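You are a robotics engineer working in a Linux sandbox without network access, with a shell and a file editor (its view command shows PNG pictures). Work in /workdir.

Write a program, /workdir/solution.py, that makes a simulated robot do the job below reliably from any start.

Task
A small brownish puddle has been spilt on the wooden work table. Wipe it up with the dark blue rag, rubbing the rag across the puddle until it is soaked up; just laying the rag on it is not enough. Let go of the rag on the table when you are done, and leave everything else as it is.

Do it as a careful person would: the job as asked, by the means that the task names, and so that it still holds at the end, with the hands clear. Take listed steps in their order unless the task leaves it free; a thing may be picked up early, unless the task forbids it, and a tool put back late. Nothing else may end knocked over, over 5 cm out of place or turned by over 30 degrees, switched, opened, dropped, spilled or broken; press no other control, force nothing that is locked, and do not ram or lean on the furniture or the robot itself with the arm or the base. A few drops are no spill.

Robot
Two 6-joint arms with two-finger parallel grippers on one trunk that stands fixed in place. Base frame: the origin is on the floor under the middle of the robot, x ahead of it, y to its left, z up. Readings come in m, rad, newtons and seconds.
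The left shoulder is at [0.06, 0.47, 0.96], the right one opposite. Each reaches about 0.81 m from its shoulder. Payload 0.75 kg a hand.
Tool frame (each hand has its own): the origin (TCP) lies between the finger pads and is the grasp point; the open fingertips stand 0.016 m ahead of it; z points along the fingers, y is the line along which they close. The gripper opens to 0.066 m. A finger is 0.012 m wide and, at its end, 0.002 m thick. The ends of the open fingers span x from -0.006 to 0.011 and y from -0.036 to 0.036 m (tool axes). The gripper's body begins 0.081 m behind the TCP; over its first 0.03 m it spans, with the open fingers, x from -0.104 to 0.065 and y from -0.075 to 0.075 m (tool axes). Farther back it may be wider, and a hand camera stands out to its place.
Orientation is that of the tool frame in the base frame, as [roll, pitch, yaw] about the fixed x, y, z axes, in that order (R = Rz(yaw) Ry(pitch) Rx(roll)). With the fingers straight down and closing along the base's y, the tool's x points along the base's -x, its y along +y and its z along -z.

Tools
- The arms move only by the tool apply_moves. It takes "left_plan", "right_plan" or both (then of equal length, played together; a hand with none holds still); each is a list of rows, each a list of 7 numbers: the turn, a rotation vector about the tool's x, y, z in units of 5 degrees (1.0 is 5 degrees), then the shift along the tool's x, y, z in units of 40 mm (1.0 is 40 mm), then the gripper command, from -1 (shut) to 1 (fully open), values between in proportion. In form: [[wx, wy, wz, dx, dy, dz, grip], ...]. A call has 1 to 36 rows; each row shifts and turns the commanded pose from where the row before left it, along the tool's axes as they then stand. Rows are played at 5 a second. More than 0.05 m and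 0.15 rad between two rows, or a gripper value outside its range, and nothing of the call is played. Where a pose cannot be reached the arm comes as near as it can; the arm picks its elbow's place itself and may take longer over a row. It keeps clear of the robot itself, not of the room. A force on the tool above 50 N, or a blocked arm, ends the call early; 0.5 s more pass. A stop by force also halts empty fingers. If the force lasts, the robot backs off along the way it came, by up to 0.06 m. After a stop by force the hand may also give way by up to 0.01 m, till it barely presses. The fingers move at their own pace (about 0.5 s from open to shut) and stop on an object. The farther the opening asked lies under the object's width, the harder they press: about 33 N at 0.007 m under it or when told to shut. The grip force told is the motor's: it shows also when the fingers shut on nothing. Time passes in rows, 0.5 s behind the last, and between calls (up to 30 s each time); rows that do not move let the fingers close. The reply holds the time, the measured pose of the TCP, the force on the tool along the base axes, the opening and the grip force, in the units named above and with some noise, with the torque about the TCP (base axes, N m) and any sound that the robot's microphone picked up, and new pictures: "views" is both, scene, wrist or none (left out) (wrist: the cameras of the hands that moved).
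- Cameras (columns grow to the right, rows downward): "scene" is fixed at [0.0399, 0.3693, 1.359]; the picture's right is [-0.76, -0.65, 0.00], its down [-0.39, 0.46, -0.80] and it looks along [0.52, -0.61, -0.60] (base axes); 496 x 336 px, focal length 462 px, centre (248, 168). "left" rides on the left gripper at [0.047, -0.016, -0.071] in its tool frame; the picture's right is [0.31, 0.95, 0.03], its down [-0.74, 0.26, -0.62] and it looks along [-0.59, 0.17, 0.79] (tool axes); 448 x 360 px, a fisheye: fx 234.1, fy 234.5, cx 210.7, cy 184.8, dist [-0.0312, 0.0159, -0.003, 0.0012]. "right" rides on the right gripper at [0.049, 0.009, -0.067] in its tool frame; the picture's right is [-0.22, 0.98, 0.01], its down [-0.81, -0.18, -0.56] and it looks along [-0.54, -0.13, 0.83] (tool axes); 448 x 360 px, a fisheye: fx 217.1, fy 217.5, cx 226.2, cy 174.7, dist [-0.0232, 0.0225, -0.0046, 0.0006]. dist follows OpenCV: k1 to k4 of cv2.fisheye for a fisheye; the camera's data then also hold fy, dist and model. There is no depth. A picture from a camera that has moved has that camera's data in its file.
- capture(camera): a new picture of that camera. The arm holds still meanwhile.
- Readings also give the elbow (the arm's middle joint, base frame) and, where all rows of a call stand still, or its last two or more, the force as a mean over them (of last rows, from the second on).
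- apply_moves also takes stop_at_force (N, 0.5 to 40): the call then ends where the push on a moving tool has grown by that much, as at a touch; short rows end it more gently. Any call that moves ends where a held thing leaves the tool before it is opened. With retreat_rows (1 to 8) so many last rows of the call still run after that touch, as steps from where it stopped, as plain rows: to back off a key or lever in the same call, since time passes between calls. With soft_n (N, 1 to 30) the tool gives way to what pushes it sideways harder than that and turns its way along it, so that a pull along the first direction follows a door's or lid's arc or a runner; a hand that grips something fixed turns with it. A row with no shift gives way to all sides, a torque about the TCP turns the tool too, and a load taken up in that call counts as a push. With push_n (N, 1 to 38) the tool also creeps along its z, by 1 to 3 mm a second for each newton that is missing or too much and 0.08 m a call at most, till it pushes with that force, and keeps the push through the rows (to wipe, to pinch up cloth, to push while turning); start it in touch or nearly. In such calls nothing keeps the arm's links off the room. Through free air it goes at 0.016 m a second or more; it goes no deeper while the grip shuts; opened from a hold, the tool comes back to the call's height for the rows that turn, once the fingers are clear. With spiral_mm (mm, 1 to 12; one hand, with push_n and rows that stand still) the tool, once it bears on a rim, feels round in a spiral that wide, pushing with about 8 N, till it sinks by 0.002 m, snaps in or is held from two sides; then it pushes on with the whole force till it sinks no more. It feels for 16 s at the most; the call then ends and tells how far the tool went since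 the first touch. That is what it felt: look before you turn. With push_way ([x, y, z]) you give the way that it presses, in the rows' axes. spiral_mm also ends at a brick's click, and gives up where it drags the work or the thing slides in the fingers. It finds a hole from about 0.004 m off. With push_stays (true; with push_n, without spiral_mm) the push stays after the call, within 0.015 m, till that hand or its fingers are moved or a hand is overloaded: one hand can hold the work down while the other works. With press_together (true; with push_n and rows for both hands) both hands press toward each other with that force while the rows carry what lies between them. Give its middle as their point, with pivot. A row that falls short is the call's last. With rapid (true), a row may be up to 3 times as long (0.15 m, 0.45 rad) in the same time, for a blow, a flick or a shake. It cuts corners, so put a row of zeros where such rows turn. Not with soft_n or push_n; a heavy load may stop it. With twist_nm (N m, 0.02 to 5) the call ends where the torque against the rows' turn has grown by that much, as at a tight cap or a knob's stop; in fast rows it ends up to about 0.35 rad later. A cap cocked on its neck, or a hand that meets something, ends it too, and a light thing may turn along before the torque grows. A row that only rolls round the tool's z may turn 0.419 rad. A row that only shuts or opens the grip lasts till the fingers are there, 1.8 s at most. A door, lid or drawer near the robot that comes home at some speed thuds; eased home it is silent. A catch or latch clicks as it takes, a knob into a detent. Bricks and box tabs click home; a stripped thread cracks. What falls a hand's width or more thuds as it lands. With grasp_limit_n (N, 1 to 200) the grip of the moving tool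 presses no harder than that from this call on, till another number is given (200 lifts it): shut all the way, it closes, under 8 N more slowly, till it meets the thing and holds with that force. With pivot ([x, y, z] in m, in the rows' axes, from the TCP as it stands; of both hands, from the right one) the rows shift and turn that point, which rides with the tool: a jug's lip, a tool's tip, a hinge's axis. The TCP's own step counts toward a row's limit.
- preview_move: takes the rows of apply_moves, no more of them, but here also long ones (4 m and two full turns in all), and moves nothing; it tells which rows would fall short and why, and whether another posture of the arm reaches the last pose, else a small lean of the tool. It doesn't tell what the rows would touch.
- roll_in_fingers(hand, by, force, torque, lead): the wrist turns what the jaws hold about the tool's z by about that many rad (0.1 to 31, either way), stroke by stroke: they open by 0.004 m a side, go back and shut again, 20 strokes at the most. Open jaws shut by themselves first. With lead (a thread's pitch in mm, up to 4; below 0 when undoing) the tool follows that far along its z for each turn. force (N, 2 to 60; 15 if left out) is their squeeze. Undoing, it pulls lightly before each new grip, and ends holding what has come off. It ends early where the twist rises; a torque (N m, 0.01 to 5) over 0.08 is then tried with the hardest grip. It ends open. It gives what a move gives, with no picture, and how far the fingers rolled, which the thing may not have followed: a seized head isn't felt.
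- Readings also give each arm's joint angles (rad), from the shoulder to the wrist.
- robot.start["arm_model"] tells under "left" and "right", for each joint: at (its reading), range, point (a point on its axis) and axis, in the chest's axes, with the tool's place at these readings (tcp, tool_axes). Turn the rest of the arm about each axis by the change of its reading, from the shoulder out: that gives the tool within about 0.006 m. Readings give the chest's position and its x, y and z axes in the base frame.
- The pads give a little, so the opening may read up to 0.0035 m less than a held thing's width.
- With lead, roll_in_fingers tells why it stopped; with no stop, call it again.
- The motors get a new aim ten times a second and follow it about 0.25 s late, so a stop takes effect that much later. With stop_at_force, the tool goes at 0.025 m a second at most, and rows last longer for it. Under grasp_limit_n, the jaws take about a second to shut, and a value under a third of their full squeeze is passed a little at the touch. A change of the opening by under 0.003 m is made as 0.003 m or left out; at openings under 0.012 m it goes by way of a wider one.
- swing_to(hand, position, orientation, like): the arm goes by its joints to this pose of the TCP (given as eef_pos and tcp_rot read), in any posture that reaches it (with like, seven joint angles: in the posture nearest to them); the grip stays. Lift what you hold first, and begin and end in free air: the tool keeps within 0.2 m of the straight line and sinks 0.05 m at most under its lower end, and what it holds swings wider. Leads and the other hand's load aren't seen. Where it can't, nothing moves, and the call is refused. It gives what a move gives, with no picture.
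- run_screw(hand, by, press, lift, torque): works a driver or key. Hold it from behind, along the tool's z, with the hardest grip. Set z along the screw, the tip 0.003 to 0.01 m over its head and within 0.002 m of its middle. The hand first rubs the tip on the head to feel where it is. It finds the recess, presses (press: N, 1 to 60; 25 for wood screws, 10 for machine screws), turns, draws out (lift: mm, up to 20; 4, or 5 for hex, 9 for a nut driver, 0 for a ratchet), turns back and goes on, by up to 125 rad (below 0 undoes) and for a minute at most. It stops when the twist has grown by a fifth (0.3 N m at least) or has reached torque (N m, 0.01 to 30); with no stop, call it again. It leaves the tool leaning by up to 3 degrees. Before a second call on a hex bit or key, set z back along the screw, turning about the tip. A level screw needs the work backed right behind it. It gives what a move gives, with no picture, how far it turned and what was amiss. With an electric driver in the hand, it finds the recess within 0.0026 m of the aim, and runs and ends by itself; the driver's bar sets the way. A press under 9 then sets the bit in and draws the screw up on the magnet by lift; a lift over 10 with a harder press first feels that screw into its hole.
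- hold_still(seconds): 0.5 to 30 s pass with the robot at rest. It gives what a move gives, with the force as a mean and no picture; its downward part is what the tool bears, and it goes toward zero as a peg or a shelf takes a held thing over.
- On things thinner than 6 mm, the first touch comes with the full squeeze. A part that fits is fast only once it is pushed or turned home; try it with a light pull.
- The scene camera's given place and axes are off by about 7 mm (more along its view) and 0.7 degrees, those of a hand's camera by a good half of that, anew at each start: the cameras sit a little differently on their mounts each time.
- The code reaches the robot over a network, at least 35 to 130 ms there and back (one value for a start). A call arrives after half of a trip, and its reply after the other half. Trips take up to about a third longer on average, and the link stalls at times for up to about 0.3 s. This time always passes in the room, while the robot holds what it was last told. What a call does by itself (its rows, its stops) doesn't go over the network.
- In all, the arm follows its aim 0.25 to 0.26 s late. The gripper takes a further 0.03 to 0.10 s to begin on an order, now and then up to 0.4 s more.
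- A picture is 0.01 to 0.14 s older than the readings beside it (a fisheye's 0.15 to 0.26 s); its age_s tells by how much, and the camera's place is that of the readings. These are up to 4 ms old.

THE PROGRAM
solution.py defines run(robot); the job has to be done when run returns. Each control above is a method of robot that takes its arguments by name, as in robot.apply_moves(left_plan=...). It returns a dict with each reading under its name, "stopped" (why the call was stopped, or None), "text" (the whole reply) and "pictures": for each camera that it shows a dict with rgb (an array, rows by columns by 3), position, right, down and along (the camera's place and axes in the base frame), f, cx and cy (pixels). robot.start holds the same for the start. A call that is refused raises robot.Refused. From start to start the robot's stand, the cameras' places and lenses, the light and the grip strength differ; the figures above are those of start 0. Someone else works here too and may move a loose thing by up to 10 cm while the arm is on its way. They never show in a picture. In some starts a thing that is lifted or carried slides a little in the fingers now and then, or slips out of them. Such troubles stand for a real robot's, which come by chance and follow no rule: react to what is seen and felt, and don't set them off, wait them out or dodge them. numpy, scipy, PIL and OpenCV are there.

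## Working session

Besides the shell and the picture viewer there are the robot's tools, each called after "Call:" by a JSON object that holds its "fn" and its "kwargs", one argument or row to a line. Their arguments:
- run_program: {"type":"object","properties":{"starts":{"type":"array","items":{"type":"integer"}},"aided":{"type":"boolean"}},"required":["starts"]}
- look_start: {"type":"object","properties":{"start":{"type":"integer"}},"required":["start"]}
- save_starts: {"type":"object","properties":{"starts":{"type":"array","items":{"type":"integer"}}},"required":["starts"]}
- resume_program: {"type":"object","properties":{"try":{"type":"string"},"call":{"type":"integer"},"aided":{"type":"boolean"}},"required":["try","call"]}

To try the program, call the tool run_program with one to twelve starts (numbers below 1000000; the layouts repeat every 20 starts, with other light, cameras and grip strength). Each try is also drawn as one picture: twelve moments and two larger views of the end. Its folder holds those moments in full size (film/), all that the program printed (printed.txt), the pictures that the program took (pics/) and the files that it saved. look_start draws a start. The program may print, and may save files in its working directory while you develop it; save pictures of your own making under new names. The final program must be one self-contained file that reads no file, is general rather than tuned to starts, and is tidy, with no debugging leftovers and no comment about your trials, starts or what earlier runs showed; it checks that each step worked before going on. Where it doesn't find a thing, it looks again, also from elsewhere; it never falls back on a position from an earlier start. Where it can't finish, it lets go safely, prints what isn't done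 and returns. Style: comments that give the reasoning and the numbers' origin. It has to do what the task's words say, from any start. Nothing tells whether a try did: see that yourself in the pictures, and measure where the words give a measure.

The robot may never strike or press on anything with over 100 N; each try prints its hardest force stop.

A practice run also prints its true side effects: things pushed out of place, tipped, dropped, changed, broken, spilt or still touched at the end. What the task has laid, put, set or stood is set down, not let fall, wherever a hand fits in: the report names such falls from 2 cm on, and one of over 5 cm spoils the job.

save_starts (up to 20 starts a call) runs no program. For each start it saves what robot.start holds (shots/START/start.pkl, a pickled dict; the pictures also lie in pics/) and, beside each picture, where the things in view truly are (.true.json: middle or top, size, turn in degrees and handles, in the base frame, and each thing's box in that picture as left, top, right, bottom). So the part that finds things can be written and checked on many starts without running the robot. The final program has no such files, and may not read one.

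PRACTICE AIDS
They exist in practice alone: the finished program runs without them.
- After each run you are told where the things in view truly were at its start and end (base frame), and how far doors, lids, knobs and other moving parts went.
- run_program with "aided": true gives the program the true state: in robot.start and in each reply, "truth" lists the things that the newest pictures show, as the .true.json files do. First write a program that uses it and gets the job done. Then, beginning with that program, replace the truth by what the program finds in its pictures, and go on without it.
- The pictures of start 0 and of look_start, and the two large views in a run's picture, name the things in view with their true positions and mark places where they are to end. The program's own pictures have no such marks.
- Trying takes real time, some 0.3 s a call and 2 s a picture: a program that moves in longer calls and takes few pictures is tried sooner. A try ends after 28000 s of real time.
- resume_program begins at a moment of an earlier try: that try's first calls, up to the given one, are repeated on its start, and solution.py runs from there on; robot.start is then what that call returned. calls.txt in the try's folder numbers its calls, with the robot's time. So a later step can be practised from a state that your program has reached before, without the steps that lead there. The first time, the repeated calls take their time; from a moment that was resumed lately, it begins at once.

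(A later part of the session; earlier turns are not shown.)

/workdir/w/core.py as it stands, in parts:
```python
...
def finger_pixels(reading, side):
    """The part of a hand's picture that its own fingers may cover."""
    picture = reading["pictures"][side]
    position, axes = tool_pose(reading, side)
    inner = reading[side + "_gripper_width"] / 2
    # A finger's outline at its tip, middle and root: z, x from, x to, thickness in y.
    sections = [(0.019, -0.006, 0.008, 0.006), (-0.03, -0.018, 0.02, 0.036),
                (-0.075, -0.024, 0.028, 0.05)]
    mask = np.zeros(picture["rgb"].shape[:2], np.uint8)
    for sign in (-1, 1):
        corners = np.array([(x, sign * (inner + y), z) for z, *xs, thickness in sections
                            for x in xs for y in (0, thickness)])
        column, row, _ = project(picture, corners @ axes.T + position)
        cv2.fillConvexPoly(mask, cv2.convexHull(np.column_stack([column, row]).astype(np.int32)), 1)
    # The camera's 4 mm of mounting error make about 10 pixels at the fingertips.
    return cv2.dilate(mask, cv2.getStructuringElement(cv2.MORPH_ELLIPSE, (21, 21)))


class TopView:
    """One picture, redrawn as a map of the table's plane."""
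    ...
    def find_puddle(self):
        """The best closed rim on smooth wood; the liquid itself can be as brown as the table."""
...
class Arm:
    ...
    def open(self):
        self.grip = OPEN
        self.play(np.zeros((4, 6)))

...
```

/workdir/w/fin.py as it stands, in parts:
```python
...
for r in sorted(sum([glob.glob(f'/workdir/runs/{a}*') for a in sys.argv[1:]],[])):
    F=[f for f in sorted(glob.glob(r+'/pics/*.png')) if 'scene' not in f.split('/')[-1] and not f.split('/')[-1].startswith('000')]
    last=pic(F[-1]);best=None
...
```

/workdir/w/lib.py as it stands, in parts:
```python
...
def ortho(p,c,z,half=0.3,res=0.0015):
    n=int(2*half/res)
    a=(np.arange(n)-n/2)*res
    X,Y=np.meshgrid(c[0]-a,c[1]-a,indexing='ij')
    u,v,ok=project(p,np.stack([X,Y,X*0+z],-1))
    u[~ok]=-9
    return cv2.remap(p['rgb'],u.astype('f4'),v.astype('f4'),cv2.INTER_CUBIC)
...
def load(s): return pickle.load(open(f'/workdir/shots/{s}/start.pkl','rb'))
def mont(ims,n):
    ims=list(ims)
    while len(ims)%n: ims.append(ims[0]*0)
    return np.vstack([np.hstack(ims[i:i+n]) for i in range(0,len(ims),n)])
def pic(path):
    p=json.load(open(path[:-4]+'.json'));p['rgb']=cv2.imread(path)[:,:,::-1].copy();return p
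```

View /workdir/w/o.png

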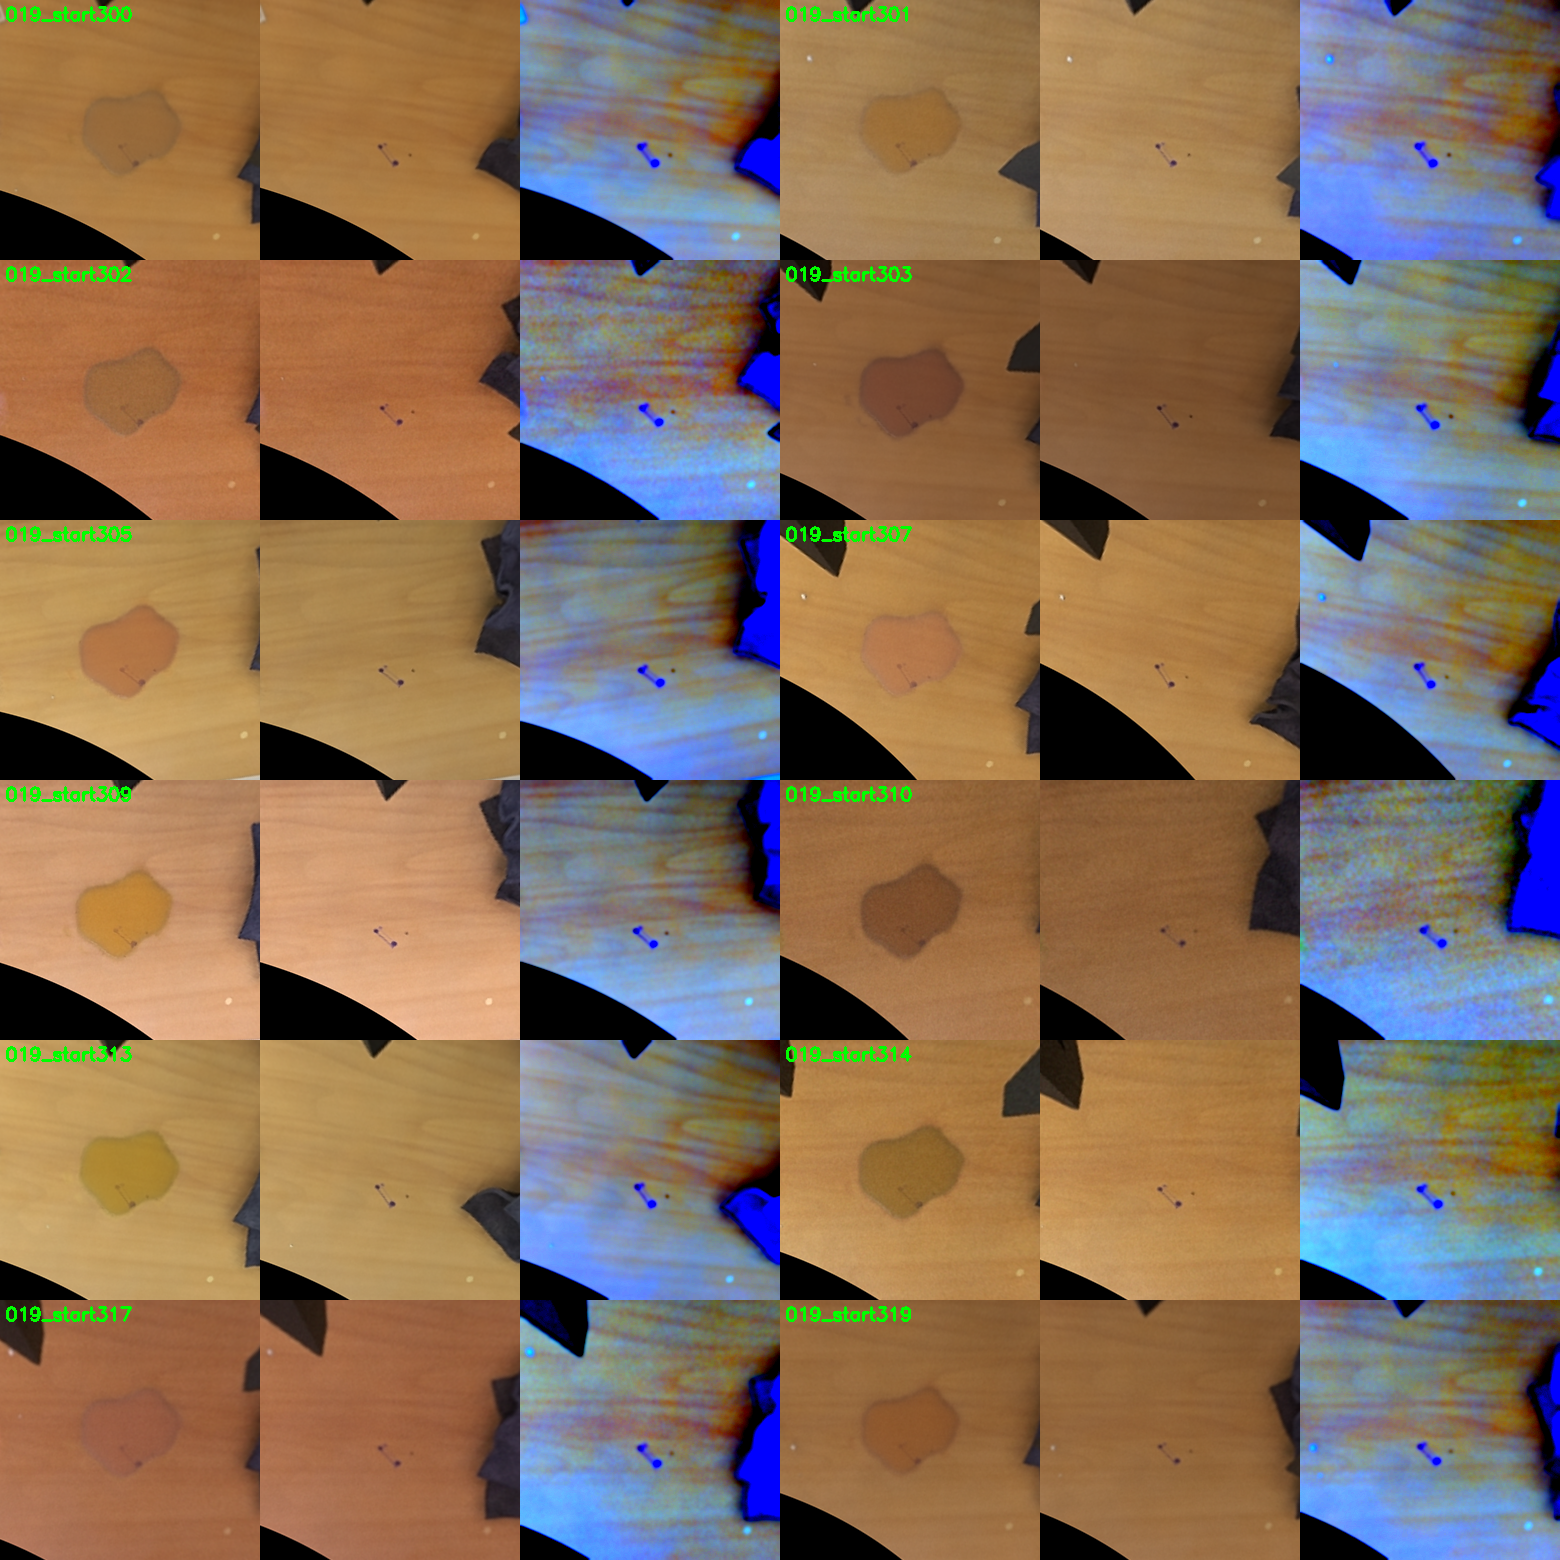

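View /workdir/w/ends.png

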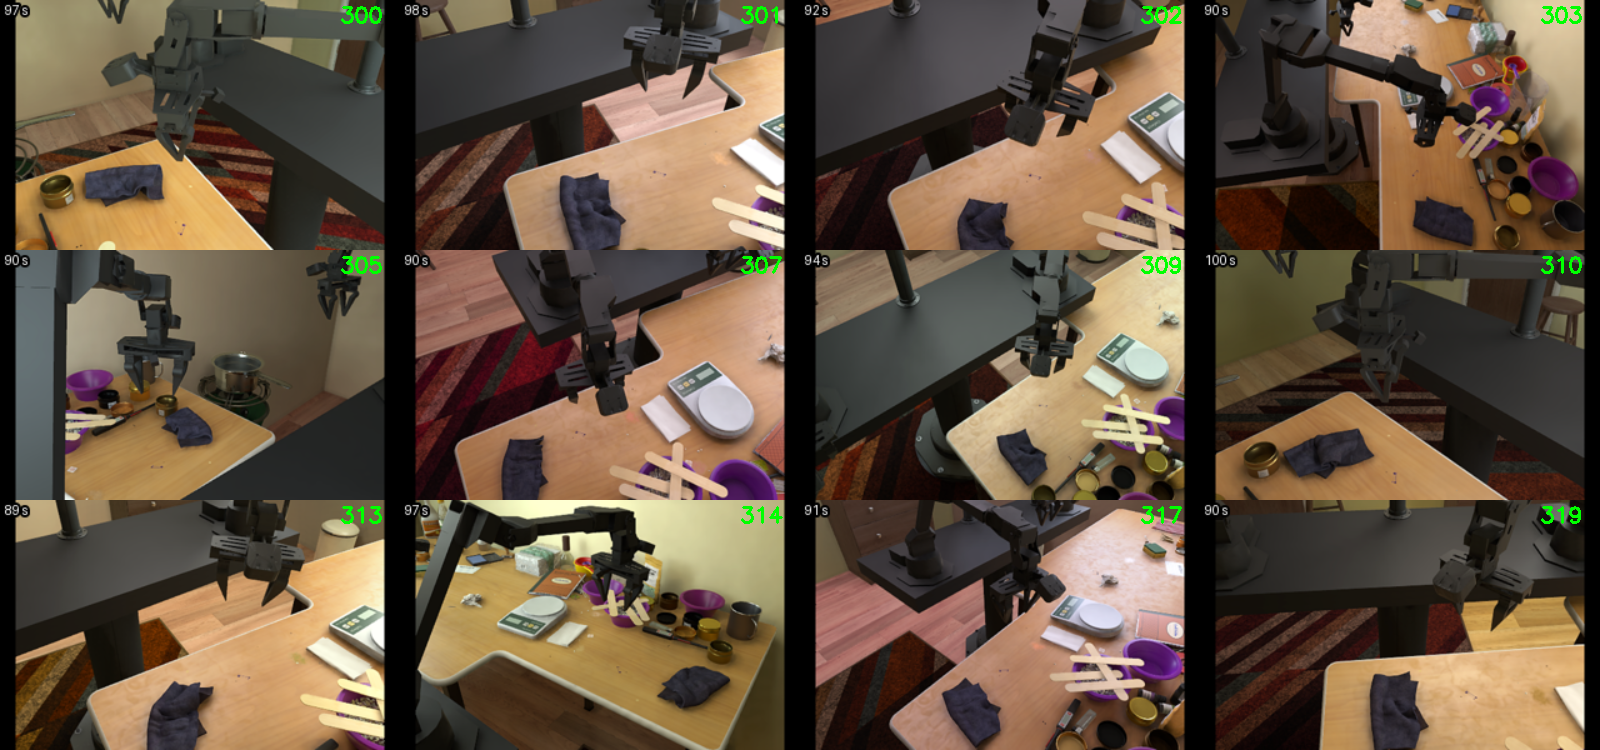

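```bash
cd /workdir/w; cat > st.py <<'E'
import sys,glob
from lib import ortho,mont,pic
from core import *
import core
core.finger_pixels=lambda r,s: np.zeros(r['pictures'][s]['rgb'].shape[:2],'u1')
ims=[]
for r in sorted(glob.glob('/workdir/runs/019*')+glob.glob('/workdir/runs/01[78]*')):
    F=[f for f in sorted(glob.glob(r+'/pics/*.png')) if 'scene' not in f.split('/')[-1] and not f.split('/')[-1].startswith('000')]
    q=pic(F[0]);p=TopView({'pictures':{'left':q}},'left',0.74).find_puddle()
    im=ortho(q,p.centre+[0,0.07],0.74,0.14,0.00055)[:,:,::-1][135:375].copy()
    im=(im*(170/np.median(im[...,2]))).clip(0,255).astype('u1')
    cv2.putText(im,r.split('/')[-1],(5,20),0,0.6,(0,255,0),2);ims.append(im)
cv2.imwrite('o.png',mont(ims,3))
E
python3 st.py; python3 - <<'E'
import json,glob
names=set()
for f in glob.glob('/workdir/shots/*/pics/*.true.json'):
    d=json.load(open(f))
    names|={t['name'] for t in d['things']}
print(list(d.keys()));print(sorted(names))
E
```

```text
['time_s', 'things']
['black tin', 'black tin lid', 'copper tin lid', 'crumpled tissue', 'dark blue rag', 'gold tin lid', 'lavender oil bottle', 'lighter button', 'probe sheath', 'probe thermometer', 'purple wax bowl', 'scale power key', 'scale tare key', 'scale unit key', 'shut gold tin', 'speckled purple bowl', 'steel melting mug', 'teal gas lighter', 'thermometer power key', 'thermometer unit key', 'very short tabbed candle wick', 'wax crumb', 'waxy gold tin', 'white kitchen scale', 'white paper serviette', 'wick sticker', 'wooden craft stick']
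```

View /workdir/w/o.png

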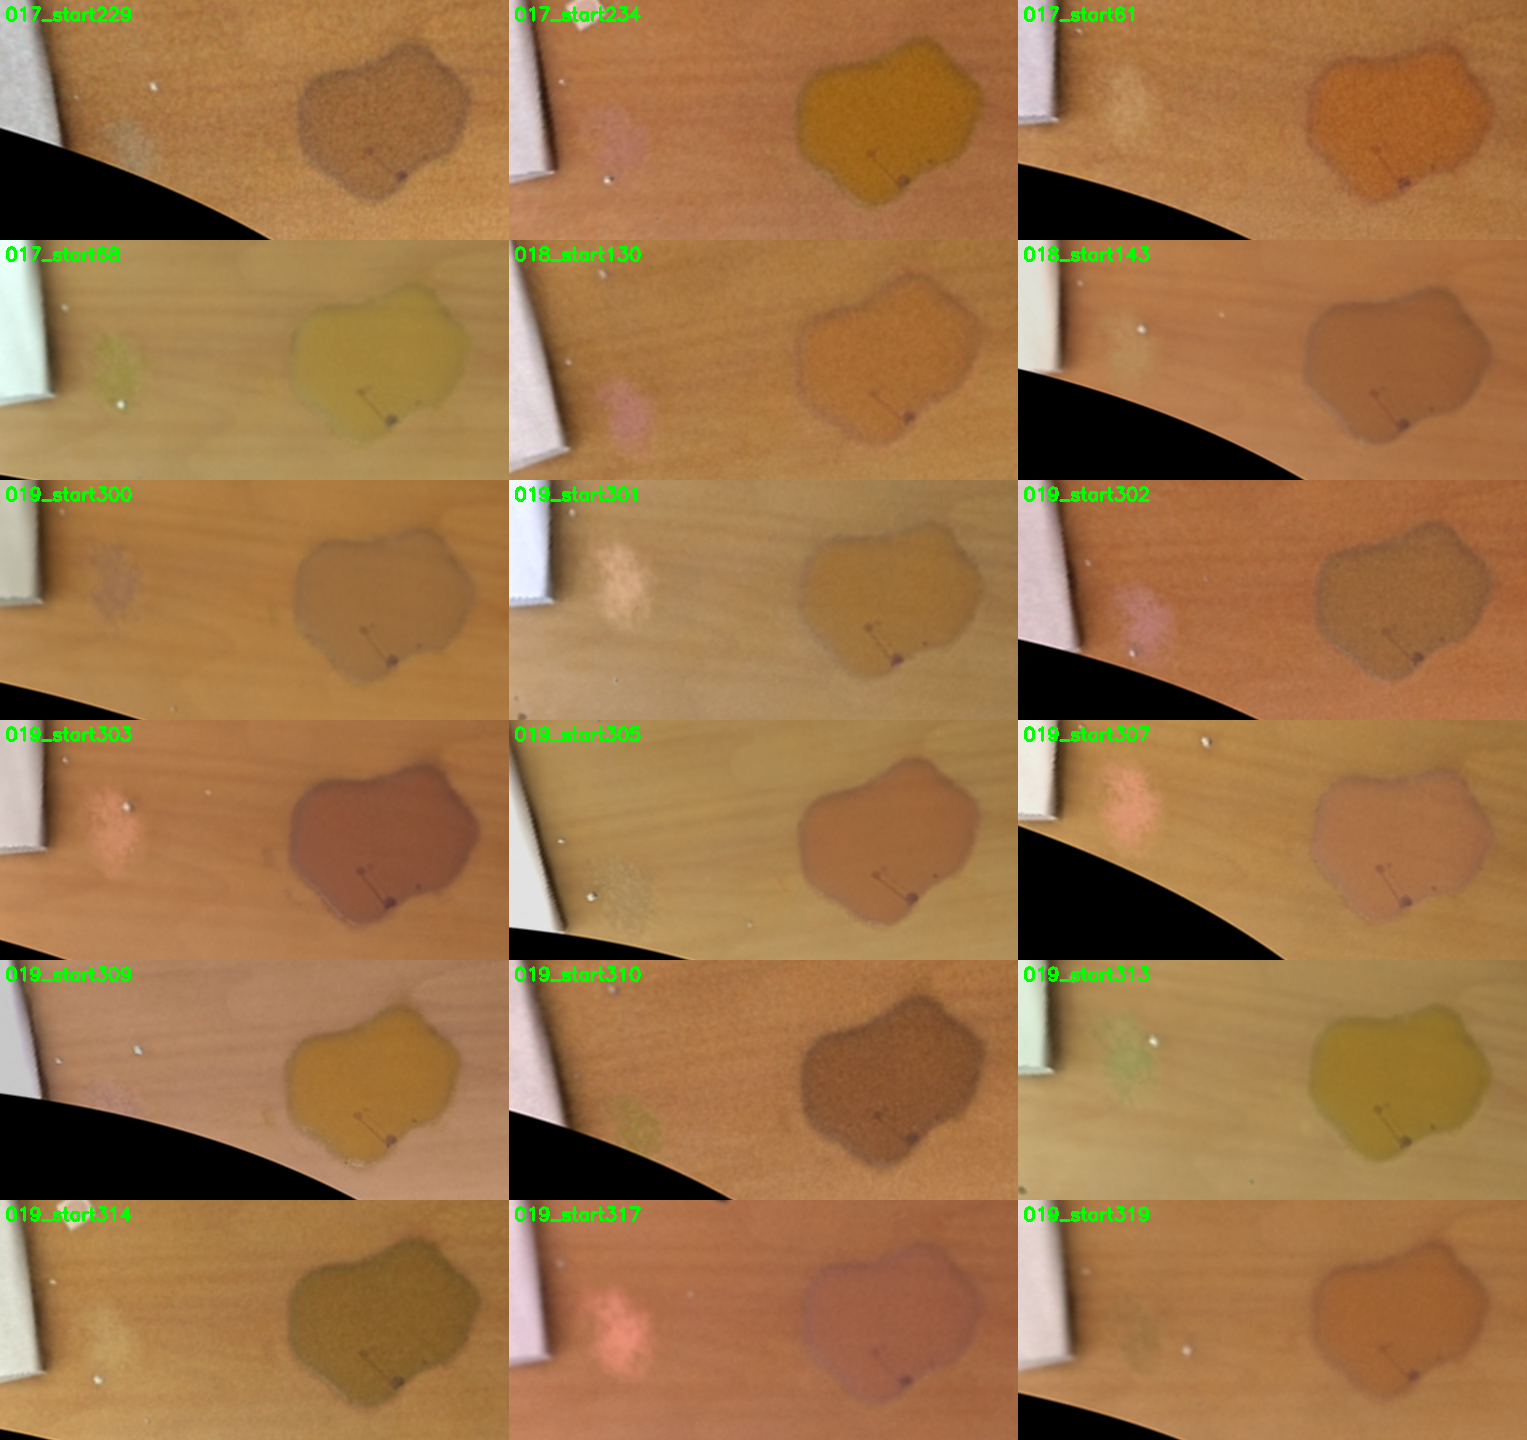

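```bash
cd /workdir; cmp w/core.py solution.py && echo identical; ls runs/019_start319; [ -f runs/019_start319/solution.py ] && cmp runs/019_start319/solution.py solution.py && echo "same as tested"; ls -l --time-style=full-iso solution.py; tail -12 solution.py
```

```text
identical
calls.txt
film
film.png
pics
printed.txt
solution.py
same as tested
-rw-r--r-- 1 agent agent 36164 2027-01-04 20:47:17.117287623 +0000 solution.py


def run(robot):
    job = Job(robot)
    try:
        job.work()
    except (Unfinished, robot.Refused) as trouble:
        print(f"Not done: {job.to_do}; {trouble}.")
        try:
            job.let_go_of_all()
        except (Unfinished, robot.Refused) as trouble:
            print(f"The hands may not be clear: {trouble}.")
```

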